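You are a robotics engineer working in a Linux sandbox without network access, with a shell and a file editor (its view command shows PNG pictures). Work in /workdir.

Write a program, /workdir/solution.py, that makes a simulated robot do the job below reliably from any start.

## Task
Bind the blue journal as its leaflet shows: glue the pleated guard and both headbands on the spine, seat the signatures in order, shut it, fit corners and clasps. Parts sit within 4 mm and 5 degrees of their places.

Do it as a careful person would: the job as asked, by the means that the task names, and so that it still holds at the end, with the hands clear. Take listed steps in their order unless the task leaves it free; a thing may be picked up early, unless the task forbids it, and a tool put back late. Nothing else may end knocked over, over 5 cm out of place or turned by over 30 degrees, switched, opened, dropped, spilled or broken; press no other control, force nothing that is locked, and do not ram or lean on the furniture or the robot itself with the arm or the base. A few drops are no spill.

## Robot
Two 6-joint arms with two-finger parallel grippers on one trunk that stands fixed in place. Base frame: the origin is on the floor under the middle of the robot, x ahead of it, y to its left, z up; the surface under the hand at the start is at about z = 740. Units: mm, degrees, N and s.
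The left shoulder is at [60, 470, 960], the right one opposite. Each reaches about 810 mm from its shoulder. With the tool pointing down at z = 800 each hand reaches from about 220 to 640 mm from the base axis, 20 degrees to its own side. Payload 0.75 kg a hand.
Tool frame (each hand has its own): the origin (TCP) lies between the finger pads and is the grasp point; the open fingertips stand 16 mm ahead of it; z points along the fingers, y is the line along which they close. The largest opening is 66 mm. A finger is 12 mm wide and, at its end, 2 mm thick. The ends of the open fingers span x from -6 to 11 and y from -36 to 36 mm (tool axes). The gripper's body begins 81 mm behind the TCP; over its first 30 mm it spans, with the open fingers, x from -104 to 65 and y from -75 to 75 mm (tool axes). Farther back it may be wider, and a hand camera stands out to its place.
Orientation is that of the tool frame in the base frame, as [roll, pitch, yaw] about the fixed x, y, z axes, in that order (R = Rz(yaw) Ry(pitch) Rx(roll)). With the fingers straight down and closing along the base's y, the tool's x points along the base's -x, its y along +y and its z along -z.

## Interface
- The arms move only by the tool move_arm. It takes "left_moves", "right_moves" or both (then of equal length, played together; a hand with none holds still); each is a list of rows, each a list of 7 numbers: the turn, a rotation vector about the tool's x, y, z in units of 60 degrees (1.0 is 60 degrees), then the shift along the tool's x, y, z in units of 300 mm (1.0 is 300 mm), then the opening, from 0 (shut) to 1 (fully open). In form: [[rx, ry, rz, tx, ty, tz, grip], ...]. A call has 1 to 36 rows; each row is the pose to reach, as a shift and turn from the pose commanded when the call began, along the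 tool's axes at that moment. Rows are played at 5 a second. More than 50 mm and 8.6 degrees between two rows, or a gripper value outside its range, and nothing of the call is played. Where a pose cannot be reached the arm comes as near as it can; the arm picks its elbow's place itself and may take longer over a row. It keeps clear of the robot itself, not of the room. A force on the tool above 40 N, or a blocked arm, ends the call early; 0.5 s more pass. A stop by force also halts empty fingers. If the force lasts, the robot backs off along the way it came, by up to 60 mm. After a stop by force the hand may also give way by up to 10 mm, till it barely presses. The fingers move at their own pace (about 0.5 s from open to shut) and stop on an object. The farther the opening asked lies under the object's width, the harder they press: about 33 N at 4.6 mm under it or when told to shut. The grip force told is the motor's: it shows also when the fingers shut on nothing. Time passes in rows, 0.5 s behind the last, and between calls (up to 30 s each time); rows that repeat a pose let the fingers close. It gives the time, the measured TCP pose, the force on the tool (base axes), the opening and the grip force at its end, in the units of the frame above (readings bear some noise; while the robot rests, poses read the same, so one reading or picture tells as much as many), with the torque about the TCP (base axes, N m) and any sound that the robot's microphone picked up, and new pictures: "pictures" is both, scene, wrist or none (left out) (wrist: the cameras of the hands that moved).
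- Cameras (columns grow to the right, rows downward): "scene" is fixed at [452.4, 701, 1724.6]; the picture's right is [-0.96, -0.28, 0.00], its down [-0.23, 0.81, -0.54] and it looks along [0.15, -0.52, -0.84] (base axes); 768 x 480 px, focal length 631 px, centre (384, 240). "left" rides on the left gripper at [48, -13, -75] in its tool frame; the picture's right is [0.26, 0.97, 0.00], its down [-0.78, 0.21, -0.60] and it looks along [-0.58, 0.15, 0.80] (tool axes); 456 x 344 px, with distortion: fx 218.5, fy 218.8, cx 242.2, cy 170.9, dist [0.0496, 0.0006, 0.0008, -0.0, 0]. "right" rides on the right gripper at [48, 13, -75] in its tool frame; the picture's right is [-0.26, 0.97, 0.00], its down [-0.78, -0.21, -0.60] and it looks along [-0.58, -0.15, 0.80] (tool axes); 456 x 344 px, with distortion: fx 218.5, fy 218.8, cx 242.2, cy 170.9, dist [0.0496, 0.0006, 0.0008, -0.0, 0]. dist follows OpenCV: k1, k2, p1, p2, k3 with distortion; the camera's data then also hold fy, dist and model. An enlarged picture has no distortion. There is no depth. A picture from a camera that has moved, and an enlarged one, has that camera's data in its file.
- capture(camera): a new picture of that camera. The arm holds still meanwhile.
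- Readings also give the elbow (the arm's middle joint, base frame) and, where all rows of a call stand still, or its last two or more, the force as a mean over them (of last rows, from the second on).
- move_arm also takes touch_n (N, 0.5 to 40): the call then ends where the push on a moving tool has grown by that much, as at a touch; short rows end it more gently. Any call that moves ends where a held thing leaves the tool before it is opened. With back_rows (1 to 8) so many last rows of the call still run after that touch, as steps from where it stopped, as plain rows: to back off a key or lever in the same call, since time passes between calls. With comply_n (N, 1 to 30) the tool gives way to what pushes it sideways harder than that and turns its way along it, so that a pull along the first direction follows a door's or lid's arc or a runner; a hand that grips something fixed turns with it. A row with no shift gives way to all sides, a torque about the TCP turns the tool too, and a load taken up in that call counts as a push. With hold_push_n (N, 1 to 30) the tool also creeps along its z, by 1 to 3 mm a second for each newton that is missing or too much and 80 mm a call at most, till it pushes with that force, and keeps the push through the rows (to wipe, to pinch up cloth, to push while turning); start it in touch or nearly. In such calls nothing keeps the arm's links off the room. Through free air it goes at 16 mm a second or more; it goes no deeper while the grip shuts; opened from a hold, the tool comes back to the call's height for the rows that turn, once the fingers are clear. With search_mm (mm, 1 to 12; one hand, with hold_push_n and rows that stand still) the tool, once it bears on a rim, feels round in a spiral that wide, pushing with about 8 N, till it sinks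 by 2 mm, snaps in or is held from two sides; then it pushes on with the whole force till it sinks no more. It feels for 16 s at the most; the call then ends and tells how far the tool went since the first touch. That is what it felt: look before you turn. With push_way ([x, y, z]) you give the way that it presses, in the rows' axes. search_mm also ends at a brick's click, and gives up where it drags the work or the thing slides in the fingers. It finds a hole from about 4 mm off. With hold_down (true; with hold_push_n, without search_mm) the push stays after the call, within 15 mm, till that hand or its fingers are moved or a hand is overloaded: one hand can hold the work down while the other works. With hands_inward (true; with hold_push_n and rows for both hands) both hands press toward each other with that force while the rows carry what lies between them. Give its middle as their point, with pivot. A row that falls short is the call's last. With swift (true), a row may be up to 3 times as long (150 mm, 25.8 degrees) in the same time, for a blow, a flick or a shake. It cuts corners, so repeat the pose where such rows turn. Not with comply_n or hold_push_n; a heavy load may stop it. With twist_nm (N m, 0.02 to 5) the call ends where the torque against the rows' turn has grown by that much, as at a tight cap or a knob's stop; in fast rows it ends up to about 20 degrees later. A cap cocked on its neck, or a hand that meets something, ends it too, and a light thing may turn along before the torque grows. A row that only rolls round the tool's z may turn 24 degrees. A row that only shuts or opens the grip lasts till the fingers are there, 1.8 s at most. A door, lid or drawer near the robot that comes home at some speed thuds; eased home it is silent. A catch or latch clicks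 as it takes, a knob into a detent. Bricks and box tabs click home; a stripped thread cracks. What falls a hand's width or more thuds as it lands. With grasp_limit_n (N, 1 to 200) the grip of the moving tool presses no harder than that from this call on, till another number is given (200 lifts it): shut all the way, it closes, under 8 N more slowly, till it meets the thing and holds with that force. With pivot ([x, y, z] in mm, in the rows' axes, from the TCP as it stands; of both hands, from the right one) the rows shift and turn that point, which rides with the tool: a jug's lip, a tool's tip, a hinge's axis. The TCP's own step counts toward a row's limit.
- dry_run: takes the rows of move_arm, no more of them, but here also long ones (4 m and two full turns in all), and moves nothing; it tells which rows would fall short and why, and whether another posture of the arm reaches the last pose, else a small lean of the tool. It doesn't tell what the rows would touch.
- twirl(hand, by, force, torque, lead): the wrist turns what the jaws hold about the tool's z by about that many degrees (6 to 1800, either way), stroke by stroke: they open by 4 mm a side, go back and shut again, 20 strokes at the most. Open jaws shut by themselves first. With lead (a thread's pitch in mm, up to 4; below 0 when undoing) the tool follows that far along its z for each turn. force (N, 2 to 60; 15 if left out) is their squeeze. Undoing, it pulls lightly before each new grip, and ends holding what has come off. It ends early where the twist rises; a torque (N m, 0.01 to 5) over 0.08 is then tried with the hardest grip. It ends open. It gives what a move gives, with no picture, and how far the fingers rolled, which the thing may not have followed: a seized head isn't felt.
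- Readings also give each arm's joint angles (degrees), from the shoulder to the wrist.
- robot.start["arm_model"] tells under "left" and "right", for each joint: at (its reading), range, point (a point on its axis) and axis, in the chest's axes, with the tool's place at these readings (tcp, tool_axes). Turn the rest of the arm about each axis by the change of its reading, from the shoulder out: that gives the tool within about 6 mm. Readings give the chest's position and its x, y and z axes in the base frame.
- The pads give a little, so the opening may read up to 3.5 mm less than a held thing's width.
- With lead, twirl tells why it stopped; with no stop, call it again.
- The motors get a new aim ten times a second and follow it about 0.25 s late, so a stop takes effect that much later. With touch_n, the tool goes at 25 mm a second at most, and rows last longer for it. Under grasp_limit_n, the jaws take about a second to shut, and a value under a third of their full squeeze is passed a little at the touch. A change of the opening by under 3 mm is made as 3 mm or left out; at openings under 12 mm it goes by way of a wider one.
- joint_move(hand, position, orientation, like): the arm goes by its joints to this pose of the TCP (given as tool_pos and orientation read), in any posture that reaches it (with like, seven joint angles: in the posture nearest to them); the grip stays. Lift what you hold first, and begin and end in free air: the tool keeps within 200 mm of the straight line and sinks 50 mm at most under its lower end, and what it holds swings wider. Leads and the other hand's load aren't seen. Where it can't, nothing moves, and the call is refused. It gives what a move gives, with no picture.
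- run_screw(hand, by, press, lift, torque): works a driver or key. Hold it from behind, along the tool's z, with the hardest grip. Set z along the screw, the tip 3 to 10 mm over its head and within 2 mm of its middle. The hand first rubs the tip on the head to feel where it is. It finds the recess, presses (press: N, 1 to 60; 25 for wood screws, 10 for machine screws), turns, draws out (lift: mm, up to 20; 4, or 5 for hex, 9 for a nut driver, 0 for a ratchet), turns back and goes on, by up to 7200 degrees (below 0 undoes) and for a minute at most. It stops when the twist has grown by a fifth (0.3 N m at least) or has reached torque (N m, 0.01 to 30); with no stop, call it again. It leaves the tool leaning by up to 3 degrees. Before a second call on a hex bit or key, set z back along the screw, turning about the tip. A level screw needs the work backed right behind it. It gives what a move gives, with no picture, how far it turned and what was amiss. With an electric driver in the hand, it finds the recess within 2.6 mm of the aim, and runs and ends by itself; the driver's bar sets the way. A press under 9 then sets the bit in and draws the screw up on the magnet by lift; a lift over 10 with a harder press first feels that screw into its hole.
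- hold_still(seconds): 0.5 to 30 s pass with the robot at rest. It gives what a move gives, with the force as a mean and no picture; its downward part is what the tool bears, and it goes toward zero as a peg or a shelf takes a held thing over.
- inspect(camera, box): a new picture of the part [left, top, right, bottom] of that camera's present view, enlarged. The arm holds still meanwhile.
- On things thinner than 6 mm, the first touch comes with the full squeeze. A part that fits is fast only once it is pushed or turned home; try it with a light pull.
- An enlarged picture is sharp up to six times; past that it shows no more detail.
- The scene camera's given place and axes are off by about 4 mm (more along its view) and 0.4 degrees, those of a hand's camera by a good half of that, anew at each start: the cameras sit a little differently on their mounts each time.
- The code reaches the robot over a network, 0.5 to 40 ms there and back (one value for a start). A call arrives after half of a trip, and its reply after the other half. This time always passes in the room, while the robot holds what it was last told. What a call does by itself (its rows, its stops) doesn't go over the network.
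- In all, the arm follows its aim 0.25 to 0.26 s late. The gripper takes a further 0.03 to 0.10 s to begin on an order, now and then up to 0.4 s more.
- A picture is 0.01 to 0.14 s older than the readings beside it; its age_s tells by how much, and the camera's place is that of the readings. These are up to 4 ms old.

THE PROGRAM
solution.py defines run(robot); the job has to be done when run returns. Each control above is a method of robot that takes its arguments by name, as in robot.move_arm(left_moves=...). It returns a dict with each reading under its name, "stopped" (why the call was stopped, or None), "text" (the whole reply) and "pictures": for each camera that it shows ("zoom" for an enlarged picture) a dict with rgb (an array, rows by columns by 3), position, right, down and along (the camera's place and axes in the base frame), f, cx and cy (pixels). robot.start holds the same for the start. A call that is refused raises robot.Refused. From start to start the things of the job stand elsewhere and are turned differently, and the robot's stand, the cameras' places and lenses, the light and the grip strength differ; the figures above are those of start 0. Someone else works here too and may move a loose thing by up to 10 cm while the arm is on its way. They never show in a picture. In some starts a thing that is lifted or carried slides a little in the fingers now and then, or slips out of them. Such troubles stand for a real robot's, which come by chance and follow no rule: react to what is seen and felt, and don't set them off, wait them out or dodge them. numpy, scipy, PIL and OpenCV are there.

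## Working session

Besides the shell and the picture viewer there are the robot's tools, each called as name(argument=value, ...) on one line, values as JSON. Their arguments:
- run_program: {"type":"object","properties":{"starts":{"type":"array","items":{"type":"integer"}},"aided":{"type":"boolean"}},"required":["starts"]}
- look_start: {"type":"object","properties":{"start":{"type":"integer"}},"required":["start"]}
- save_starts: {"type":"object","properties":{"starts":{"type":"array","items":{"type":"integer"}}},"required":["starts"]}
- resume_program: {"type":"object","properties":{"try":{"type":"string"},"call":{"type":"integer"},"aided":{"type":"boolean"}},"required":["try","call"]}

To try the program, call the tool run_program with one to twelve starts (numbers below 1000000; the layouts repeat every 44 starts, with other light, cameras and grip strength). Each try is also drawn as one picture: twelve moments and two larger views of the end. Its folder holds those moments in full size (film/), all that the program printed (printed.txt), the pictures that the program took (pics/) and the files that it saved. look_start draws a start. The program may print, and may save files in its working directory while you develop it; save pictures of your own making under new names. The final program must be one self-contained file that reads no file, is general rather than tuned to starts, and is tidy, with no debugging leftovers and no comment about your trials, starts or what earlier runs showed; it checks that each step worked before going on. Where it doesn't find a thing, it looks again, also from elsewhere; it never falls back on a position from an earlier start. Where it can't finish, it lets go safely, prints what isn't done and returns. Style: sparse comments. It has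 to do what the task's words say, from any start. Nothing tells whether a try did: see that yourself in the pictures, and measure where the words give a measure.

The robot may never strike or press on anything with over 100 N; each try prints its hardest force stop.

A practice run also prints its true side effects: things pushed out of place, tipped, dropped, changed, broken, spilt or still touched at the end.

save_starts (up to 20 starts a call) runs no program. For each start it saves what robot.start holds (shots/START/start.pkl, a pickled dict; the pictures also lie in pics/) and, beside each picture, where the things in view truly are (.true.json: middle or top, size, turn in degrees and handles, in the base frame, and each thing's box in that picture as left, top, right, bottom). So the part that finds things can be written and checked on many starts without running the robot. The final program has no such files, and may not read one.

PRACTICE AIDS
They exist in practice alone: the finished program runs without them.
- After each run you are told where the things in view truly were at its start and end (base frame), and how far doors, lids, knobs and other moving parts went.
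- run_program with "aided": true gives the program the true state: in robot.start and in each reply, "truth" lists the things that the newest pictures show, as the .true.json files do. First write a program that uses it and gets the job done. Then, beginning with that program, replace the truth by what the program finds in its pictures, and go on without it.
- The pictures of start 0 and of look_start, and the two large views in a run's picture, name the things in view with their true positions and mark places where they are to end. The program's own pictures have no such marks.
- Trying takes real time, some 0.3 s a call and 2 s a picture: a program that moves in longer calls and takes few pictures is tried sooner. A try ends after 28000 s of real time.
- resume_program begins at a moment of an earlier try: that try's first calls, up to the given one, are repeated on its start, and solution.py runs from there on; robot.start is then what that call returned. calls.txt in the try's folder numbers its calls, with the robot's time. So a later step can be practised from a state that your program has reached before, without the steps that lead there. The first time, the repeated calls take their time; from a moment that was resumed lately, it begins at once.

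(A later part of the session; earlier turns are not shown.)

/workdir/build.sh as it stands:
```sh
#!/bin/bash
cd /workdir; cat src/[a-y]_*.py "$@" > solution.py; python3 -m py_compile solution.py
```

```bash
cd /workdir && cat src/h_grasp.py
```

```text
# ---------------------------------------------------------------- taking and setting down

Hold = namedtuple('Hold', 'point axis width cost')
Grip = namedtuple('Grip', 'pose width opening approach')
Plan = namedtuple('Plan', 'cost grip goal awkwardness')
HOLDS = {
    GUARD: [Hold((x, 0, 9), Y, 37.4, abs(x) / 15) for x in (0, -20, 20, -40, 40)],
    BAND: [Hold((x, 0, z), Y, 36, abs(x) / 2 + (z - 10) / 3) for x in (0, -2, 2, -4, 4) for z in (10, 13, 15)],
    CLASP: [Hold((0, 0, -6), Y, 57.8, 0)],
    CORNER: [Hold((-8, 0, -5), Y, 7.2, 0)],
    BOTTLE: [Hold((0, 0, 70), rot(a * Z) @ Y, 34, 0) for a in range(0, 180, 15)],
    **{SIGNATURES[colour]: [Hold((tab + x, 0, 100), Y, 4.8, abs(x) / 4) for x in (0, -3, 3)] for colour, tab in TAB.items()}}
# For moving a part out of an awkward place.
SPARE_HOLDS = {
    GUARD: HOLDS[GUARD] + [Hold((x, 0, 13), Y, 37.4, 1 + abs(x) / 15) for x in (0, -30, 30, -55, 55)],
    BAND: [Hold((x, 0, z), Y, 36, abs(x) / 4) for x, z in ((0, 10), (0, 13), (-4.5, 10), (4.5, 10))]
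    + [Hold((0, y, 11), X, 8, abs(y) / 8) for y in (0, -9, 9)] + [Hold((x, 0, 8), Z, 16, 1) for x in (-4.5, 4.5)],
    CLASP: HOLDS[CLASP] + [Hold((0, y, -1), X, 15.8, 1 + abs(y) / 15) for y in (0, -15, 15)]}
STANCES = [UPRIGHT, ON_SIDE, ON_SIDE.T]


def pinching(point, R):
    return pose(np.asarray(point, float) - R @ PINCH, R)


def slant(T):
    return np.degrees(np.arccos(np.clip(-T[2, 2], -1, 1)))


class Handler(Finder):
    def plan(self, hand, part, goals, holds=None, lift=25, yielding=(), twist=0):
        """The best Plan to take the part and bring it to one of the goals (given by its index); its cost is inf if there is none.

        With a twist, the fingers come turned by that much and swing the part round as they shut."""
        options = []
        for hold in holds or HOLDS[part.shape]:
            start = nudge(part.T @ pose(hold.point), np.r_[0, 0, 0, twist * Z]) @ inv(pose(hold.point))
            across = unit(np.cross(hold.axis, Z if abs(hold.axis[2]) < 0.5 else X))
            for z in (rot(turn * hold.axis) @ across for turn in range(0, 360, 5)):
                for y in (hold.axis, -hold.axis) if start[2, :3] @ z < -0.45 else ():
                    G = pinching(hold.point, np.c_[np.cross(y, z), y, z])
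                    first = min(hand.ease(over(start @ G, up)) for up in (0, lift))
                    for k, goal in enumerate(goals) if first > 2 else ():
                        ease = min(first, *(hand.ease(above(goal @ G, up)) for up in (0, lift))) if slant(goal @ G) < 63 else 0
                        if ease > 2:
                            pick = (slant(start @ G) / 25) ** 2
                            cost = pick + (slant(goal @ G) / 25) ** 2 + 80 / ease + hold.cost
                            options.append((cost, pick + 80 / first, start @ G, G, hold.width, k))
        best = Plan(np.inf, None, None, np.inf)
        for cost, pick, T, G, width, k in sorted(options, key=lambda option: option[0])[:700]:
            if cost < best.cost:
                cost += self.squeeze(hand, goals[k] @ G, (width - 1, width + 4), [part, *yielding], 0, 2 * (best.cost - cost)) / 2
            for spare in (10, 6, 4, 2.5) if cost < best.cost else ():
                opening, tight = min(width + 2 * spare + abs(twist) / 2, 66), 2 / spare - 0.2
                tight += self.squeeze(hand, T, [opening], [], 0.7, best.cost - cost - tight)
                if cost + tight < best.cost:
                    best = Plan(cost + tight, Grip(G, width, opening, inv(part.T) @ T), k, pick + tight)
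        self.note('plan', None, what=part.name, n=len(options), **(dict(twist=twist) if twist else {}), **(dict(cost=best.cost, awk=best.awkwardness, slants=[slant(T @ best.grip.pose) for T in (part.T, goals[best.goal])], at=apply(best.grip.pose, PINCH), open=best.grip.opening) if best.grip else {}))
        return best

    def squeeze(self, hand, T, gaps, but, least, most):
        """The cost of how tight it is for the gripper at T and over it; inf under the least room or over the most cost."""
        cost = 0
        for up, gap in product((0, 10, 25, 50), gaps):
            room = self.room(hand, over(T, up), gap, but, 4) if cost < most else 0
            if room <= least:
                return np.inf
            cost = max(cost, 3 / room - 0.75)
        return cost

    def entry(self, hand, T, gap):
        """How far over T the gripper is free to move about."""
        return next((up for up in range(4, 120, 2) if all(
            self.room(hand, pose(d) @ over(T, up), gap, most=2) > 1.5 for d in 3 * np.array([X, -X, Y, -Y]))), 120)

    def hover(self, hand, T, height):
        return next((over(T, up) for up in range(int(height), 0, -5) if hand.ease(over(T, up)) > 3), T)

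    def see(self, hands, part, also=(), spots=None):
        """Looks, and makes sure that the part is there."""
        fit = self.look(hands, [part, *also], spots)
        if fit.share(part) < 0.3 and fit.length(part)[1] > 60:
            raise Trouble(f'the {part.name} is not where it was')
        return fit

    def check_on(self, hand, part):
        try:
            self.see([hand], part)
        except Trouble:
            self.doubt(part)
            raise

    def take(self, hand, part, grip, force=200, lift=35):
        try:
            self.reach_for(hand, part, grip)
            hand.jaws(0, grasp_limit_n=force)
            self.note('take', None, hand, part=part, end=gap_between(part.T @ grip.approach, hand.tool.T), gap=hand.gap)
            if abs(hand.gap + 0.8 - grip.width) > 2.2:
                raise Trouble(f'the fingers missed the {part.name}')
        except Trouble:
            self.doubt(part)
            raise
        self.clasped(hand, part, grip)
        hand.line(self.hover(hand, hand.meant, lift), 7)

    def reach_for(self, hand, part, grip):
        at = lambda up: over(part.T @ grip.approach, up)
        hand.jaws(grip.opening)
        up = max(self.entry(hand, at(0), grip.opening), 8)
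        self.travel(hand, self.hover(hand, at(0), up + 40))
        self.see([hand], part)
        self.travel(hand, self.hover(hand, at(0), up + 12))
        run = (at(0) - at(12))[:3, 3]
        hand.settle(at(up), run, tries=1)
        self.see([hand], part)
        if hand.ease(at(0)) < 0 or self.room(hand, at(0), most=1) < -0.7:
            raise Trouble(f'the {part.name} has to be taken in another way')
        hand.settle(at(up), run, 0.9)
        hand.step(at(0))

    def clasped(self, hand, part, grip):
        """The shut fingers have centred the part and squared it to their faces."""
        part.origin = part.local if part.parent is self.board else part.origin
        sway = np.sqrt(turned(part.cov, hand.tool.R.T @ part.parent.R)[4, 4]) + part.shape.radius / 200
        part.attach(hand.tool)
        hand.held, hand.hold, hand.held_gap = part, grip, hand.gap
        off = gap_between(part.local @ grip.approach @ pose(PINCH), pose(PINCH)) * [1, 0, 1, 0, 1, 0]
        part.local = nudge(pose(PINCH), off) @ inv(grip.pose @ pose(PINCH))
        reach = carry(part.local[:3, 3] - PINCH)
        part.cov = reach @ spread((0.8, 0.25, 0.8), (0.3, sway, 0.4)) @ reach.T
        part.play = reach @ spread((0.3, 0.05, 0.3), (0.05, part.shape.radius / 300, 0.05)) @ reach.T
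        part.stray = reach @ spread((4, 0.5, 4), (0.5, 8, 0.5)) @ reach.T

    def watch(self, hand, target, T):
        """Sets the other hand where it sees the target while this one works at T; gives the hands that see it."""
        helper = hand.mate
        busy = [solid for up in (0, 60) for solid in hand.solids(above(T, up), 66)]
        view = self.viewpoint(helper, target, 230, 25, -70 * helper.side, busy)
        if view is None:
            return [hand]
        elsewhere = (np.abs(gap_between(view, helper.meant)) > [30, 30, 30, 7, 7, 7]).any()
        if elsewhere or clearance(helper.solids(helper.meant, 66), busy, APART) < APART:
            if helper.gap < 60:
                helper.jaws(66)
            self.travel(helper, view)
        return [hand, helper]

    def bring(self, hand, goal, up, also=(), run=-12 * Z):
        """Brings what the hand holds to that height over its goal, a function that gives the pose it is to have."""
        part = hand.held
        target = lambda: goal() @ inv(part.local)
        spots = lambda: [np.vstack([part.corners, apply(goal(), part.shape.corners)])]
        eyes = self.watch(hand, apply(above(goal(), up), part.shape.middle), target())
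        self.travel(hand, self.hover(hand, pose(-2 * run * [1, 1, 0]) @ target(), up + 30))
        self.see(eyes, part, [self.spine, *also], spots())
        self.travel(hand, pose(-run) @ above(target(), up))
        hand.settle(above(target(), up), run, tries=1)
        self.see(eyes, part, [self.spine, *also], spots())
        miss = hand.settle(above(target(), up), run)
        self.note('bring', None, hand, part=part, miss=miss)
        return eyes

    def lower(self, hand, T):
        """Goes down to T till what the hand holds touches; gives how far above T that was."""
        for _ in range(2):
            hand.line(above(T, -3), 3, touch_n=4)
            if hand.tool.p[2] - T[2, 3] < 2:
                break
        self.note('lower', None, hand, part=hand.held, miss=gap_between(hand.tool.T, T))
        return hand.tool.p[2] - T[2, 3]

    def release(self, hand, parent, up=40):
        part, hand.held = hand.held, None
        part.attach(parent)
        part.cov, part.play, part.stray = spread(1, 1), spread(0.2, 0.3), None
        gaps = [hand.hold.width + more for more in (12, 8, 6)]
        hand.jaws(next((gap for gap in gaps if self.room(hand, hand.tool.T, gap, [part], 1) > 0.5), gaps[-1]))
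        hand.line(self.hover(hand, hand.meant, up), 8)

    def set_down(self, hand, local, up=10):
        """Puts what the hand holds at that pose on the binding board."""
        part = hand.held
        target = lambda: self.board.T @ local @ inv(part.local)
        self.travel(hand, self.hover(hand, target(), up + 25))
        known = len(self.parts)
        self.see([hand], part)
        if len(self.parts) < known:
            raise Trouble('something has been moved')
        hand.settle(above(target(), up), tolerance=0.9)
        hand.line(above(target(), 4), 6)
        if self.lower(hand, target()) > 5:
            hand.line(above(target(), up), 6)
            self.unsettle(True)
            raise Trouble(f'the {part.name} cannot be set down there')
        self.release(hand, self.board, up + 35)
        part.local, part.cov, part.play = local, 3 * FLAT, 0.1 * FLAT
        self.check_on(hand, part)

    def free_places(self, hand, part, face):
        """For each turn of the part, the roomiest place on the binding board that is in good reach."""
        others = apply(inv(self.board.T), np.vstack([apply(b.T, b.shape.probes) for b in self.things([part, self.table])]))
        tree = cKDTree(others[others[:, 2] > DECK + 1, :2])
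        spots = np.array(list(product(range(-130, 101, 10), range(-370, 170, 10), [0])))
        far = np.linalg.norm((apply(self.board.T, spots) - shoulder(hand.side))[:, :2], axis=1)
        for R in (rot(yaw * Z) @ face for yaw in range(0, 360, 30)):
            foot = spots[:, None] + (part.shape.probes[::len(part.shape.probes) // 40] - part.shape.middle) @ R.T
            room = np.minimum(tree.query(foot[..., :2])[0].min(1), 70) * on_deck(foot, 6).all(1)
            best = np.argmax(room - np.maximum(far - 500, 0) / 4 - 1000 * (room < 10))
            if room[best] >= 10:
                yield self.resting(part.shape, spots[best], R)

    def place_for(self, hand):
        """A free place for the loose part in the hand."""
        def cost(place):
            T = self.board.T @ place @ inv(part.local)
            ease = min(hand.ease(above(T, up)) for up in (0, 25))
            tight = self.squeeze(hand, T, [hand.gap + 5], [part], 0, 10)
            return (slant(T) / 25) ** 2 + 80 / max(ease, 0.01) + min(tight, 99) + 4 * (place[2, 2] < 0.5)

        part = hand.held
        self.survey()
        return min([place for face in STANCES for place in self.free_places(hand, part, face)] or [part.origin], key=cost)

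    def rearrange(self, part, limit=np.inf):
        """Moves a loose part to a free place on the binding board, upright if it can; False if it can't be taken."""
        faces = STANCES if abs(part.R[2, 2]) < 0.5 else [UPRIGHT]
        hands = sorted(self.hands, key=lambda hand: abs(part.p[1] - shoulder(hand.side)[1]) - 150 * (hand is self.right))
        for twist, hand, face in product((0, 28, -28), hands, faces):
            places = list(self.free_places(hand, part, face))
            plan = self.plan(hand, part, [self.board.T @ place for place in places], SPARE_HOLDS[part.shape], twist=twist)
            if plan.cost < limit:
                self.take(hand, part, plan.grip)
                self.set_down(hand, places[plan.goal])
                return True
        return False

    def drag(self, goal):
        """Slides the binding board to that pose, one hand on a corner stand and one on the rack."""
        grips = {self.right: Grip(pinching((-95, STANDS[1], 5), lean(0)), 4, 20, None),
                 self.left: Grip(pinching((-42, RACK[-1], -8), rot(-2 * X) @ lean(0)), 18, 24, None)}
        for hand, grip in grips.items():
            hand.jaws(grip.opening)
            self.travel(hand, above(self.board.T @ grip.pose, 100))
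            self.look([hand])
            T = self.board.T @ grip.pose
            hand.settle(above(T, 90), tolerance=1.5, tries=2)
            hand.line(above(T, 22), 10)
            self.look([hand], spots=[T[:3, 3] + box(25, 25, 25)])
            hand.settle(above(T, 12), -8 * Z, 1.0, 3)
            hand.step(T)
            hand.jaws(0, grasp_limit_n=200)
            if abs(hand.gap - grip.width) > 2.5:
                raise Trouble('there is no hold on the binding board')
        self.unsettle()
        marks = apply(inv(self.board.T), [hand.tool.p for hand in grips])
        for _ in range(3):
            now, meant = self.board.T, [hand.meant for hand in grips]
            far = np.linalg.norm(apply(goal, marks) - apply(now, marks), axis=1).max()
            if far < 2.5:
                break
            steps = [between(now, goal, t) @ inv(now) for t in np.linspace(0, 1, int(far / 6) + 2)[1:]]
            try:
                play({hand: hand.orders([hand.joints_for(D @ T) for D in steps]) for hand, T in zip(grips, meant)})
            finally:
                ends = np.array([hand.tool.p for hand in grips])
                a, b = np.diff(ends, axis=0)[0], np.diff(marks, axis=0)[0]
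                R = rot(np.degrees(np.arctan2(a[1], a[0]) - np.arctan2(b[1], b[0])) * Z)
                self.board.T = pose([*(ends.mean(0) - R @ marks.mean(0))[:2], LEVEL], R)
        self.note('drag', None, miss=gap_between(self.board.T, goal), p=self.board.p)
        for hand in grips:
            hand.relax()
        for hand, grip in grips.items():
            hand.jaws(grip.opening)
            hand.shift(100 * Z, 10)
        self.doubt_hands()

    def unsettle(self, all_of_them=False):
        """Loose parts that don't lie wholly on the binding board will have to be found anew."""
        for part in self.things():
            if part.shape in LOOSE and part.parent is self.board and (all_of_them or not self.settled(part)):
                self.doubt(part)
```

```bash
cd /workdir && cat src/i_job.py
```

```text
# ---------------------------------------------------------------- the job

BEADS = [((-65, 8), (65, 8)), ((-65, -8), (65, -8)), ((80.5, -12), (80.5, 12)), ((-80.5, -12), (-80.5, 12))]
HALF_TURN = pose(R=rot(180 * Z))
WORKING_REACH = 560
SHUT = 90.3


def amiss(part, goals):
    """How far a part is from the nearest of its goals, in mm and degrees."""
    return min(((np.linalg.norm(part.middle - apply(T, part.shape.middle)), np.linalg.norm(gap_between(part.T, T)[3:]))
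                for T in goals), key=sum)


class Job(Handler):
    def __init__(self, robot):
        super().__init__(robot)
        small = spread((0.7, 0.7, 0.3), 0.7)
        for y, (x, yaw) in product(STANDS, ((-140, 180), (-50, 0))):
            self.add('corner', CORNER, pose([x, y, 14], rot(yaw * Z)), small, spread(0.15, 0.3))
        self.bottle = self.add('glue bottle', BOTTLE, pose([*HOLDER, DECK + 12.3]), spread((0.7, 0.7, 0.3), (1, 1, 0.01)))
        self.signatures = [self.add(f'{colour} signature', SIGNATURES[colour], pose([-10, y, DECK]),
                                    spread((2, 0.6, 0.05), (3, 0.05, 0.4)), spread((0.4, 0.1, 0.02), (0.4, 0.01, 0.1)))
                           for colour, y in zip(ORDER, RACK)]
        self.home, self.upset, self.glued = None, False, set()
        self.fitted, self.flaws = {}, []

    def steps(self):
        steps = [('finding the binding board', self.begin), ('tidying the parts', partial(self.attempt, self.tidy, 3)),
                 ('laying out guard and headbands', self.lay_out), ('gluing', self.glue), ('the pleated guard', self.fit_guard)]
        steps += [('a headband', partial(self.fit_band, way)) for way in (1, -1)]
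        steps += [(f'the {colour} signature', partial(self.seat, k)) for k, colour in enumerate(ORDER)]
        steps += [(f'shutting the {cover.name}', partial(self.shut, hand, cover)) for hand, cover in zip(self.hands, self.covers)]
        steps += [('squaring the boards', partial(self.square, 0.9))]
        steps += [('a clasp', partial(self.fit_clasp, x)) for x in (32, -32)]
        steps += [('a corner', partial(self.fit_corner, cover, way)) for cover in self.covers for way in (1, -1)]
        return steps + [('the last check of the boards', partial(self.square, 1.2))]

    # -- getting ready

    def begin(self):
        for hand in self.hands:
            hand.find_mount()
        self.find(self.board, self.marks(), 240, (-8, -4, 0, 4, 8))
        self.park()
        self.find_board(8, (0,))
        self.table.T = self.board.T
        self.read_rack(self.signatures)

    def tidy(self):
        """Parts that lie beside the binding board or over its edge go onto it before it is moved; those behind it can wait."""
        self.put_away()
        self.survey()
        for part in self.things():
            if part.shape in LOOSE and not self.settled(part):
                behind = apply(part.local, part.shape.middle)[0] > 100
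                self.rearrange(part, 12 if behind else np.inf)

    def station(self, hand):
        """Slides the binding board to where the hand reaches the spine well."""
        if np.linalg.norm((self.board.p - shoulder(hand.side))[:2]) < WORKING_REACH + 22:
            return
        self.put_away()
        self.home = self.board.T if self.home is None else self.home
        x = max(self.table.p[0] - 115, 365)
        y = shoulder(1)[1] - np.sqrt(WORKING_REACH ** 2 - min(x - shoulder(1)[0], 480) ** 2)
        self.drag(pose([x, hand.side * y * (y > 20), LEVEL]))

    def spare(self, shape):
        """The parts of that kind that are not fitted yet; one that sits badly comes before the others."""
        parts = [part for part in self.of(shape) if part not in self.fitted.values()]
        return [part for part in parts if part.parent is self.spine] or parts

    def ready(self, shape, goals, count=1):
        """Plans, best first, to bring that many spare parts to one of the goals; awkward parts are laid down afresh."""
        for limit in (6, 9, np.inf, np.inf):
            self.need({shape} & set(LOOSE))
            plans = sorted(((self.plan(self.right, part, goals, yielding=self.covers * (shape is CLASP)), part) for part in self.spare(shape)),
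                           key=lambda option: option[0].cost)[:count]
            awkward = [part for plan, part in plans if plan.awkwardness >= limit or (shape in LOOSE and part.R[2, 2] < 0.999)]
            if plans and not awkward:
                return plans
            if shape in LOOSE and not any(self.rearrange(part) for part in awkward) and limit > 6:
                self.doubt(awkward[0])
        raise Trouble('there is no way to take the part')

    def band_goals(self, way, out=0):
        x = way * (81.5 + out) + 0.7 * sum(guard.local[0, 3] for guard in self.of(GUARD) if guard.parent is self.spine)
        return [self.spine.T @ pose(x * X) @ turn for turn in (np.eye(4), HALF_TURN)]

    def guard_goals(self):
        return [self.spine.T, self.spine.T @ HALF_TURN]

    def lay_out(self):
        """Makes sure that guard and headbands can go straight on once the glue is laid."""
        self.station(self.right)
        self.put_away()
        self.need(LOOSE)
        self.ready(GUARD, self.guard_goals())
        dummy = Body('guard', GUARD, parent=self.spine)
        self.obstacles.append(dummy)
        try:
            self.ready(BAND, self.band_goals(1, 0.5))
            self.ready(BAND, self.band_goals(-1, 0.5), 2)
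        finally:
            self.obstacles.remove(dummy)

    # -- the steps

    def put_away(self, but=None):
        """Puts back what the hands hold, unless it is of that kind."""
        for hand in self.hands:
            part = hand.held
            if part and part.shape is not but:
                self.set_down(hand, self.place_for(hand) if part.shape in LOOSE else part.origin, 40 if part is self.bottle else 24)

    def fetch(self, shape, goals):
        """Gets a part of that kind into the right hand; gives the index of the goal that suits the grip."""
        hand = self.right
        self.station(hand)
        self.put_away(but=shape)
        if hand.held:
            k = int(np.argmax([hand.ease(goal @ inv(hand.held.local)) for goal in goals()]))
            T = goals()[k] @ inv(hand.held.local)
            if hand.ease(T) > 2 and self.room(hand, T, but=[hand.held] + self.covers, most=1) > -1:
                return k
            self.put_away()
        plan, part = self.ready(shape, goals())[0]
        self.take(hand, part, plan.grip, *((15, 50) if shape is BOTTLE else ()))
        return plan.goal

    def glue(self):
        hand = self.right
        turns = [rot(yaw * Z) for yaw in range(0, 360, 15)]
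        if len(self.glued) < len(BEADS):
            R = turns[self.fetch(BOTTLE, lambda: [self.spine.T @ pose([80, 0, 2], R) for R in turns])]
            eyes = self.bring(hand, lambda: self.spine.T @ pose([-60, 8, 0], R), 8)
            for height in (1.6, 0.7):
                for bead in BEADS:
                    if bead not in self.glued:
                        self.lay_bead(hand, R, *(np.r_[end, height] for end in bead))
                self.travel(hand, self.hover(hand, self.spine.T @ pose([0, -70, 0], R) @ inv(self.bottle.local), 45))
                view = self.see(eyes[::-1], self.bottle, [self.spine], [self.spine.corners, self.bottle.corners]).views[1]
                self.glued.update(bead for bead in BEADS if self.shows_glue(view, bead))
                if len(self.glued) == len(BEADS):
                    break
            else:
                self.flaws.append('the glue does not show everywhere')
            self.glued.update(BEADS)
        self.put_away()

    def lay_bead(self, hand, R, A, B):
        at = lambda p: self.spine.T @ pose(p, R) @ inv(self.bottle.local)
        self.travel(hand, at(A + 20 * Z))
        hand.settle(at(A + 6 * Z), 5 * unit(B - A) - 5 * Z, 0.8, 2)
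        hand.step(at(A))
        for p in np.linspace(A, B, int(np.linalg.norm(B - A) / 20) + 2)[1:]:
            hand.line(at(p), 3)
            hand.adapt(0.4)
        hand.shift(15 * Z)

    def shows_glue(self, view, bead):
        """Whether the picture ripples all along the bead, as it doesn't on bare paper."""
        def ripple(ends):
            A, B = (np.r_[end, 1] for end in ends)
            lines = np.linspace(A, B, int(2 * np.linalg.norm(B - A))) + np.outer([-1.5, 0, 1.5], np.cross(Z, unit(B - A)))[:, None]
            light = np.log(view.sample(view.project(apply(self.spine.T, lines))[0]).sum(-1) + 14)
            return np.abs(light - cv2.blur(light, (15, 1))).mean(0)

        along, bare = ripple(bead), np.median(ripple(((-65, -45), (65, -45))))
        pieces = [piece.mean() for piece in np.array_split(along, max(len(along) // 48, 1))]
        self.note('glue', None, pieces=1000 * np.array(pieces), bare=1000 * bare)
        return np.median(pieces) > 2.5 * bare + 0.001

    def fit(self, place, shape, goals, up, also=(), glued=False):
        """Fits a part of that kind at one of the goals, which are one and the same place turned about."""
        hand = self.right
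        if place not in self.fitted:
            k = self.fetch(shape, goals)
            part = hand.held
            self.bring(hand, lambda: goals()[k], up, also)
            T = goals()[k] @ inv(part.local)
            hand.step(above(T, max(up - 9, 0) if up > 22 else 2))
            if self.lower(hand, T) > 4 and not glued:
                hand.line(above(T, up), 6)
                raise Trouble(f'the {part.name} did not go on')
            self.fitted[place] = part
            self.release(hand, self.spine)
            part.cov, part.play = spread((1, 1, 0.5), (0.3, 0.3, 1)), spread((0.2, 0.2, 0.05), (0.03, 0.03, 0.2))
            part.stray = spread(4, 10)
        part = self.fitted[place]
        eyes = self.watch(hand, apply(goals()[0], shape.middle), hand.meant)
        fit = self.look(eyes, [part, self.spine, *also], [part.corners])
        mm, degrees = amiss(part, goals())
        self.note('fitted', None, part=part, share=fit.share(part), mm=mm, degrees=degrees)
        if mm > 3.5 or degrees > 4.5 or fit.share(part) < 0.3:
            if glued and mm < 6 and degrees < 30 and fit.share(part) >= 0.3:
                self.flaws.append(f'the {part.name} is not quite in its place')
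            else:
                del self.fitted[place]
                if fit.share(part) < 0.3:
                    part.attach(self.board)
                    self.doubt(part)
                raise Trouble(f'the {part.name} does not sit right')

    def fit_guard(self):
        self.fit('guard', GUARD, self.guard_goals, 6, glued=True)
        guard = self.fitted['guard']
        if abs(heading(guard.local)) > 90:
            guard.local = guard.local @ HALF_TURN
        guard.play, guard.stray = spread(0.03, 0.03), spread(1, 1)

    def fit_band(self, way):
        hand = self.right

        def goals():
            """As far in as the fingers clear the guard."""
            for out in (0, 0.5, 1, 1.5, 2) if hand.held else ():
                T = max((T @ inv(hand.held.local) for T in self.band_goals(way, out)), key=hand.ease)
                if out == 2 or self.room(hand, T, but=[hand.held], most=1) > 0.3:
                    return self.band_goals(way, out)
            return self.band_goals(way, 0.5)

        self.fit(('band', way), BAND, goals, 21, self.of(GUARD), glued=True)

    def fit_clasp(self, x):
        def goals():
            middle = np.mean([apply(cover.T, [0, 112.3, -2]) for cover in self.covers], 0)
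            return [pose(middle, self.spine.R) @ pose(x * X) @ turn for turn in (np.eye(4), HALF_TURN)]

        self.fit(('clasp', x), CLASP, goals, 24, self.covers)

    def fit_corner(self, cover, way):
        turn = rot(-90 * X) @ rot(90 * (1 - way) * Z)
        self.fit((cover, way), CORNER, lambda: [cover.T @ pose([85 * way, 112, -2], turn)], 28, self.covers)

    def seat(self, k):
        """One end goes into the pleat first and slides up to the guard's end wall; then the other end fits, too."""
        hand, signature, guard = self.left, self.signatures[k], self.fitted['guard']
        way = 1 if self.spine.local[0, 3] < 0 else -1
        slot = lambda x, z, tilt: guard.T @ pose([way * (73 + x), PITCH * (2 - k), z], rot(way * tilt * Y)) @ pose(-way * 73 * X)
        self.station(hand)
        if signature not in self.fitted:
            if hand.held is not signature:
                plan = self.plan(hand, signature, [slot(0, 6, 2)], lift=45)
                if plan.grip is None:
                    raise Trouble(f'there is no way to take the {signature.name}')
                self.take(hand, signature, plan.grip)
            for last in (False, False, True):
                self.bring(hand, lambda: slot(-3.5, 9.5, 3.5), 14, [guard] * (k == 0), np.array([0, 5.0, -6]))
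                for waypoint in ((-3.5, 9.5, 3.5), (1, 9.5, 3.5), (1, 8, 0), (0.5, 5, 0)):
                    hand.step(slot(*waypoint) @ inv(signature.local))
                    blocked = hand.tool.p[2] - hand.meant[2, 3] > 4
                    if blocked:
                        break
                self.note('seat', None, part=signature, miss=gap_between(signature.T, slot(0, 4.3, 0)))
                if not blocked:
                    break
                hand.shift(25 * Z, 6)
                if last:
                    raise Trouble(f'the {signature.name} does not go in')
            self.fitted[signature] = signature
            self.release(hand, guard)
            signature.cov = spread(1, (3, 1, 1))
        eyes = self.watch(hand, signature.middle, hand.meant)
        fit = self.look(eyes, [signature, self.spine], [signature.corners])
        signature.cov = spread(1.2, (2, 0.5, 0.5))
        mm, degrees = amiss(signature, [slot(0, 4.3, 0)])
        self.note('seated', None, part=signature, share=fit.share(signature), mm=mm, degrees=degrees, d=gap_between(signature.T, slot(0, 4.3, 0)))
        if mm > 4 or degrees > 5 or fit.share(signature) < 0.3:
            del self.fitted[signature]
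            raise Trouble(f'the {signature.name} does not sit right')

    def hinge(self, cover):
        return pose(R=rot(180 * self.covers.index(cover) * Z)) @ pose(23 * Y)

    def angle(self, cover):
        return rotvec((inv(self.hinge(cover)) @ cover.local)[:3, :3])[0]

    def shut(self, hand, cover):
        """The lower finger of the open hand goes under the board's edge as a ramp and lifts it round."""
        def at(angle, manner, back=0, under=0):
            x, yaw, slope, roll = manner
            R = rot(yaw * hand.side * Z) @ rot(slope * X) @ np.c_[-X, -Z, -Y] @ rot(roll * Z)
            tip = np.array([PINCH[0], -33 * np.sign(R[2, 1]), 16])
            p = rot(angle * X) @ [x * hand.side, 112 if angle < slope else 94, -4] + 18 * R[:, 2] * (angle < slope)
            return self.spine.T @ self.hinge(cover) @ pose(p - R @ tip - back * R[:, 2] - under * Z, R)

        def cost(manner):
            ease = min(hand.ease(at(angle, manner)) for angle in (0, 30, 60, 90))
            room = min(self.room(hand, at(first, manner, back, 3), 66) for back in (0, 15, 30))
            return 80 / max(ease, 0.01) + 3 / max(room, 0.01) + abs(manner[0]) / 30 + manner[1] / 20

        self.station(hand)
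        first = min(max(self.angle(cover), 0), 80)
        manner = min(product((0, -20, -50, 20), (0, 15), (35, 40, 45), (0, 180)), key=cost)
        self.note('shut', None, manner=manner, cost=cost(manner))
        if self.apart(hand, at(90, manner)) < APART:
            self.travel(hand.mate, self.parking(hand.mate))
        hand.jaws(66)
        self.travel(hand, above(at(first, manner, 35, 3), 30))
        if self.measure_angle(hand, cover) < first - 5 or first + 5 < self.angle(cover) < 80:
            raise Trouble(f'the {cover.name} has swung')
        hand.settle(at(first, manner, 30, 3), tries=2)
        hand.line(at(first, manner, 0, 3), 5)
        out = self.spine.R[:, 1] * hand.side
        for angles in np.array_split(np.linspace(first, 90, int((90 - first) / 2.5) + 2), 3):
            hand.follow([hand.joints_for(at(angle, manner)) for angle in angles])
        hand.step(at(SHUT + 0.3, manner))
        hand.shift(25 * out, 4)
        hand.shift(30 * Z)
        cover.local = self.hinge(cover) @ pose(R=rot(89 * X))
        cover.cov = 4 * cover.play
        if self.measure_angle(hand, cover) < 86:
            raise Trouble(f'the {cover.name} is not upright')

    def square(self, tolerance):
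        """Looks at the journal from its end; a board that leans is set upright between the fingers."""
        hand = self.right
        self.station(hand)
        for last in (False, False, True):
            T = self.viewpoint(hand, apply(self.spine.T, [-85, 0, 50]), 190, 45, 0)
            if T is None:
                raise Trouble('the end of the journal cannot be seen')
            self.travel(hand, T)
            for body in [self.spine] + self.covers:
                body.cov = body.cov + 3 * body.play
            self.look([hand], [self.spine] + self.covers, [apply(self.spine.T, box((-85, -60), 35, (-6, 116)))])
            self.note('square', None, angles=[self.angle(cover) for cover in self.covers])
            leaning = [cover for cover in self.covers if abs(self.angle(cover) - SHUT) > tolerance]
            if not leaning or last:
                break
            for cover in leaning:
                self.set_upright(hand, cover)
        if min(map(self.angle, self.covers)) < 88:
            raise Trouble('the boards do not stay upright')

    def set_upright(self, hand, cover):
        upright = self.hinge(cover) @ pose(R=rot(SHUT * X))
        plan = self.plan(hand, cover, [self.spine.T @ upright], [Hold((x, 108, -2), Z, 4, abs(x) / 20) for x in (0, 8, -8)])
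        if plan.grip is None:
            raise Trouble(f'there is no way to take the {cover.name}')
        hand.jaws(plan.grip.opening)
        self.travel(hand, self.hover(hand, cover.T @ plan.grip.pose, 35))
        self.look([hand], [cover])
        T = self.spine.T @ upright @ plan.grip.pose
        hand.settle(above(between(T, cover.T @ plan.grip.pose, 0.5), 12), tries=2)
        hand.step(between(T, cover.T @ plan.grip.pose, 0.5))
        hand.step(T)
        hand.jaws(4.5)
        hand.jaws(12)
        hand.shift(30 * Z, 8)
        cover.local = upright

    def measure_angle(self, hand, cover):
        fit = self.look([hand], [cover, self.spine], [cover.corners])
        options = [(fit.share(cover), cover.local)]
        for angle in range(0, 96, 4) if fit.share(cover) < 0.45 else ():
            cover.local = self.hinge(cover) @ pose(R=rot(angle * X))
            prior = cover.T, 9 * turned(cover.play, self.spine.R)
            options.append((refine(fit.views, [cover], self.everything(), {cover: prior}).share() - 0.1, cover.local))
        cover.local = max(options, key=lambda option: option[0])[1]
        self.note('cover', None, share=fit.share(cover), angle=self.angle(cover))
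        return self.angle(cover)

    # -- when things go wrong, and at the end

    def withdraw(self, hand):
        """Up and away from the bench, wherever things may now be."""
        if hand.dropped:
            part, hand.held = hand.held, None
            part.attach(self.board)
            part.local, part.cov, part.play = part.origin, spread(2, 3), spread(0.3, 0.4)
            self.doubt(part)
        if not hand.held and hand.grip == 0:
            hand.relax()
            hand.jaws(hand.gap + 7)
        hand.step(hand.tool.T)
        if self.bottom(hand, hand.tool.T) < self.top() + 20:
            hand.line(self.hover(hand, hand.meant, 45), 8)
            hand.line(self.raised(hand, hand.meant, self.top() + 25), 18)

    def recover(self):
        for hand in self.hands:
            self.withdraw(hand)
        self.park()
        before, lay, case = self.board.T, self.spine.local, [b for b in self.things() if b.rides(self.spine)]
        self.find_board(130, range(-21, 22, 3), case)
        if np.abs(gap_between(self.board.T, before)).max() > 5:
            self.unsettle()
        self.find(self.spine, case, 110, range(-30, 31, 5))
        if np.abs(gap_between(self.spine.local, lay)).max() < 3:
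            self.spine.local = lay
        self.spine.cov = self.spine.cov + self.spine.play
        self.upset = False

    def attempt(self, step, tries=5):
        for _ in range(tries):
            try:
                if self.upset:
                    self.recover()
                step()
                return True
            except (Trouble, self.robot.Refused, np.linalg.LinAlgError) as trouble:
                print(f'Trouble: {trouble}')
                self.upset = True
        return False

    def slide_back(self):
        self.put_away()
        if self.home is not None and np.abs(gap_between(self.home, self.board.T)).max() > 15:
            self.drag(self.home)

    def work(self):
        steps, undone = self.steps(), []
        for k, (_, step) in enumerate(steps):
            if not self.attempt(step):
                undone = [name for name, _ in steps[k:]]
                break
        if not self.attempt(self.slide_back, 3):
            undone.append('putting things back')
        self.attempt(self.park, 2)
        undone += self.flaws
        print('Not done: ' + '; '.join(undone) if undone else 'The journal is bound.')


def run(robot):
    Job(robot).work()
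```

```bash
cd /workdir && ./build.sh dbg.py && cat dbg.py && cat lp && python3 t21.py
```

```text
import pickle, time, io, traceback, os
np.set_printoptions(precision=2,suppress=True,linewidth=190)
LOG=[];TAG=[''];_f=open('log.txt','w');_print=print
def print(*a):
    _print(*a,file=_f,flush=True)
    if str(a[0]).startswith(('Not done','The journal')): _print(*a)
def jpg(rgb,q=93): return cv2.imencode('.jpg',rgb,[1,q])[1]
def overlay(v,edges):
    im=cv2.resize(v.rgb,None,fx=1.5,fy=1.5,interpolation=cv2.INTER_CUBIC) if v.size[0]<600 else v.rgb.copy();S=im.shape[1]/v.size[0]
    for e in edges:
        if e.view is v:
            for (a,b),w in zip(v.project(e.points())[0],e.match(1.0)[1]): cv2.circle(im,(int(((a+.5)*S-.5)*16),int(((b+.5)*S-.5)*16)),16,(0,255,0) if w>.5 else (255,0,255),-1,cv2.LINE_AA,4)
    return im
def keep(name,v,b,edges=None,**k):
    LOG.append(dict(name=f'{len(LOG)}:{TAG[0]}:{name}',pic=dict(jpg=jpg(v.rgb),f=v.f,cx=v.centre[0]+.5,cy=v.centre[1]+.5),cam=v.camera.T.copy(),shown=jpg(overlay(v,edges),80) if edges else None,world=[(x.name,x.T.copy()) for x in b.everything()],**k))
def dump(): pickle.dump(LOG,open('log.pkl','wb'))
def f6(d): return '['+' '.join(f'{a:.1f}' for a in d)+']'
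def fmt(x): return x if isinstance(x,str) else f6(x) if np.ndim(x) else f'{x:.2f}'
def brief(b,p):
    T=inv(b.board.T)@p.T
    return f"{p.name} {f6(apply(T,p.shape.middle))} y{np.degrees(np.arctan2(T[1,1],T[0,1]))%180:.0f} T{np.degrees(np.arccos(min(T[2,2],1))):.0f}"
def _note(self,kind,v,hand=None,**k):
    if kind=='locate':
        if k['share']<.62 or np.abs(k['d'][:3]).max()>5: print('  loc',len(LOG),hand.name,round(k['share'],2),int(k['n']),f6(k['d']))
        if k['share']<=.5: keep('lost',v,self)
    elif kind=='look':
        keep(kind,v,self,k['fit'].edges)
        if k['last']: print(f'  look{len(LOG)-1}',round(k['fit'].share(),2),*[f"| {f.name} {k['fit'].share(f):.2f} {f6(gap_between(f.local,k['was'][f]))}" if isinstance(f,Body) else '| tool '+f6(gap_between(f.T,T)) for f,(T,c) in k['priors'].items()])
    elif kind in('lead','second'):
        es=outline([v],[k['part']],self.things());[e.measure(4) for e in es];keep(kind,v,self,es,spot=k['spot']);print(' ',kind,len(LOG)-1,f"{k['score']:.2f}",f6(k['spot'][:2]),brief(self,k['part']))
    else:
        p=k.pop('part',None)
        if p:
            k['what']=p.name.split()[-1]
            near=[t for t in LATEST if p.name.split()[-1] in t['name'] and np.linalg.norm(t['centre']-p.middle)<25]
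            if near:
                t=min(near,key=lambda t:np.linalg.norm(t['centre']-p.middle));k['est']=f"{f6(p.middle)}{f6(rotvec(p.R@rot(-heading(p.T)*Z))[:2])}";k['true']=f"{f6(t['centre'])}y{t['yaw']:.0f}T{t['tilt']}"
        print(' ',kind,*[f'{a}={fmt(x)}' for a,x in k.items()],*(['true',[TRUE[n]['now'] for n in sorted(TRUE)[::-1]]] if TRUE and int(TAG[0])>11 and kind in('cover','square','fitted') else []))
        if v is not None: keep(kind,v,self)
Bench.note=_note
def alltruth(robot):
    out=[]
    for c in('scene','left','right'):
        for t in robot.capture(camera=c).get('truth',[]):
            if not any(t['name']==u['name'] and np.abs(np.subtract(t['centre'],u['centre'])).max()<2 for u in out): out.append(t)
    return out
TRUE={};LATEST=[];DRAG=[0];_drag=Job.drag
def _dragging(b,g):
    DRAG[0]=1
    try: _drag(b,g)
    finally: DRAG[0]=0;TRUE.clear()
Job.drag=_dragging
class Proxy:
    def __init__(s,robot,n=0): s.r=robot;s.n=n;s.start=robot.start;s.Refused=robot.Refused
    def __getattr__(s,k):
        f=getattr(s.r,k)
        def g(**a):
            try: out=f(**a)
            except s.Refused as e: print('  >> REFUSED',k,str(e)[:200]);raise
            s.n+=1
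            if out.get('truth'): LATEST[:]=out['truth']
            for t in out.get('truth',[]):
                if 'pivot' in t:
                    o=TRUE.get(t['name']);TRUE[t['name']]=t
                    if o and t['name']=='case front board' and np.abs(np.subtract(o['pivot'],t['pivot'])).max()>4 and not DRAG[0]: print('  >> CASE MOVED',s.n,k,o['pivot'],t['pivot'])
            extra=[x for x in out['text'].split('\n') if x and not x.startswith(('left','right','chest','clock','picture','zoom','stops so far'))] if k in('move_arm','joint_move','hold_still') else []
            if extra or out.get('stopped'): print('  >>',s.n,k,out.get('stopped') or '',' / '.join(extra)[:200])
            return out
        return g
def _shapes():
    d={k:v for k,v in globals().items() if isinstance(v,Shape)};d.update({'s'+k:v for k,v in SIGNATURES.items()});d.update(f0=FINGERS[0],f1=FINGERS[1]);return d
def save(b,name,**extra):
    names={id(v):k for k,v in _shapes().items()};names[id(b.robot)]='robot';f=io.BytesIO()
    class P(pickle.Pickler):
        def persistent_id(s,o):
            if isinstance(o,type) and o.__name__ in globals() and globals()[o.__name__] is o and o.__module__==Frame.__module__: return 'class:'+o.__name__
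            return names.get(id(o))
    st={k:v for k,v in b.robot.start.items() if k!='truth'};st['pictures']={c:{**p,'rgb':np.zeros(p['rgb'].shape[:2]+(0,))} for c,p in st['pictures'].items()}
    for h in b.hands: h.reply={k:v for k,v in h.reply.items() if k not in('pictures','truth')}
    P(f).dump((b.__dict__,st,b.robot.n,extra));open(f'ck_{name}.pkl','wb').write(f.getvalue())
def load(robot,path):
    p=Proxy(robot);d=_shapes();d['robot']=p
    class U(pickle.Unpickler):
        def persistent_load(s,k): return globals()[k[6:]] if k.startswith('class:') else d[k]
    b=object.__new__(Job);b.__dict__,p.start,p.n,extra=U(open('/workdir/runs/'+path,'rb')).load();b.left.read(robot.start) if 'left_tool_pos' in robot.start else 0;return b
_steps=Job.steps;FIRST=[0];LAST=[99]
def _logged(b):
    def wrap(k,name,step):
        def go():
            TAG[0]=str(k);save(b,f'{k}_{b.robot.n}');print(f"== {k} {name} call {b.robot.n} clock {b.left.reply['clock']:.0f} cpu {time.process_time():.0f}")
            try: step()
            except Trouble as e: print('  at',' < '.join(f'{x.name}:{x.lineno}' for x in traceback.extract_tb(e.__traceback__)[:0:-1][:6]));keep('trouble',b.scene_view(),b);raise
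            if k==1: print('  parts',*[brief(b,p)+';' for p in b.parts if p.shape in LOOSE])
        return go
    return [(n,wrap(k,n,s)) for k,(n,s) in enumerate(_steps(b))][FIRST[0]:LAST[0]+1]
Job.steps=_logged
def verdict(b):
    """true end state relative to the case"""
    T=alltruth(b.robot);pickle.dump(T,open('truth.pkl','wb'))
    for t in T: print('  T',t['name'],t['centre'],t.get('yaw'),t.get('tilt'),t.get('now',''))
def finish(b):
    try:
        b.work();print(f"== end clock {b.left.reply['clock']:.0f} cpu {time.process_time():.0f}")
        keep('end',b.scene_view(apply(b.spine.T,box(90,40,(0,120)))),b)
        if AIDED[0]: verdict(b)
    except Exception: print(traceback.format_exc());raise
    finally: dump()
AIDED=[0]
def run(robot):
    AIDED[0]='truth' in robot.start
    finish(Job(Proxy(robot)))
#!/bin/bash
# compact story of a log: lp START FROM TO
./lg $1 '==|Trouble|>>|plan|take|lower|fitted|lead|second|parts|drag|seat|square|STRAY' 400 "$2" "$3" | grep -v 'changed by as much' | sed -E 's/ call ([0-9]+) clock/ c\1 t/; s/what=//; s/pleated guard/guard/g; s/headband/band/g; s/ n=[0-9]+//; s/cost=([0-9]+)[.0-9]* awk=([0-9]+)[.0-9]* slants=/c\1 a\2 /; s/ open=[0-9.]+//; s/([0-9])\.0\b/\1/g; s/ at=//; s/end=\[[^]]*\] //; s/lower miss=\[[^]]*\]/lower/; s/^  //' | cut -c1-${4:-130} | awk '{ if ($1=="plan") printf "%s; ", substr($0,6); else print }'
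0 [502.  65.] G(54,-179,-17 y-103) h(-51,-311,-18 y173) h(2,-361,-18 y102)
1 [502.  65.] h(-30,-401,-21 y83 T17) h(9,-400,-21 y-99 T18)
2 [502.  15.] G(-166,-76,-17 y-177 T21) h(128,-297,-20 y166 T22) h(8,-249,-18 y59)
3 [552.  15.] G(39,-179,-17 y102) h(-27,-378,-18 y-160) h(19,-260,-18 y-46)
4 [502. 115.] h(-3,-300,-18 y135) h(32,-256,-18 y-148) CLASP(-157,-218,-18 y-27 T8)
5 [452. 115.] G(-158,63,-17 y-1) h(-7,-340,-18 y7) h(119,-308,-18 y67)
6 [452.  65.] h(96,-278,-18 y36) h(144,-295,-26 y102)
7 [502.  65.] h(73,-376,-18 y160) h(28,-270,-18 y-174)
8 [452. 115.] h(-21,-385,-18 y-143) h(116,-310,-18 y-4)
9 [452. 115.] h(142,-263,-30 y-126 T90) h(7,-319,-18 y90)
10 [452. 115.] h(-1,-274,-18 y-160) h(134,-305,-21 y25 T17)
11 [552. 115.] h(141,-311,-30 y122 T90) h(12,-329,-18 y137)
12 [452.  65.] h(36,-257,-18 y-76) h(1,-371,-18 y-116)
13 [452. 115.] h(-12,-320,-18 y-107) h(-83,-249,-18 y-173)
14 [452. 115.] h(-120,-368,-18 y-174) h(-33,-410,-30 y-33 T90)
15 [502. 115.] G(111,-175,-17 y87) h(78,-271,-18 y-108) h(41,-386,-18 y-112) CLASP(-44,-211,-14 y118)
16 [552. 115.] h(135,-271,-22 y-19 T16) h(136,-319,-22 y-31 T15)
17 [502.  15.] G(-140,-48,-17 y166) h(-158,-316,-18 y-161) h(125,-251,-19 y180 T27) CLASP(28,-193,-14 y164)
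18 [552. 115.] h(138,-278,-22 y176 T14) h(39,-406,-30 y152 T90)
19 [452. 115.] h(1,-404,-30 y-166 T90) h(54,-263,-18 y163)
20 [502. 165.] h(-9,-250,-18 y-171) h(140,-318,-30 y64 T90)
21 [452. 115.] h(-176,-331,-22 y163 T15) h(-63,-372,-18 y-4)
22 [452. 165.] h(20,-255,-18 y-84) h(-11,-366,-18 y-176)
23 [552.  65.] G(16,-179,-17 y104) h(-75,-373,-18 y21) h(-25,-383,-18 y99)
24 [552.  15.] h(133,-314,-21 y-175 T17) h(-30,-256,-18 y158)
25 [502.  65.] G(-177,-38,-20 y2 T13) h(-38,-375,-18 y-146) h(-13,-265,-18 y-9) CLASP(-13,-198,-14 y-102) CLASP(-101,-196,-14 y155)
26 [452. 115.] h(118,-277,-18 y-80) h(-11,-325,-18 y55) CLASP(-155,-217,-18 y135 T8)
27 [502. 115.] h(-13,-256,-18 y-107) h(16,-317,-18 y-97)
28 [552.  15.] G(128,-165,-18 y175 T16) h(148,-296,-26 y-92) CLASP(-86,-203,-14 y104)
29 [452. 115.] h(-3,-330,-18 y102) h(-94,-315,-18 y-98)
30 [452. 115.] G(65,-166,-17 y-88) h(-56,-257,-18 y-23)
31 [502.  65.] h(-172,-396,-30 y-50 T90) h(-6,-399,-21 y98 T19)
```

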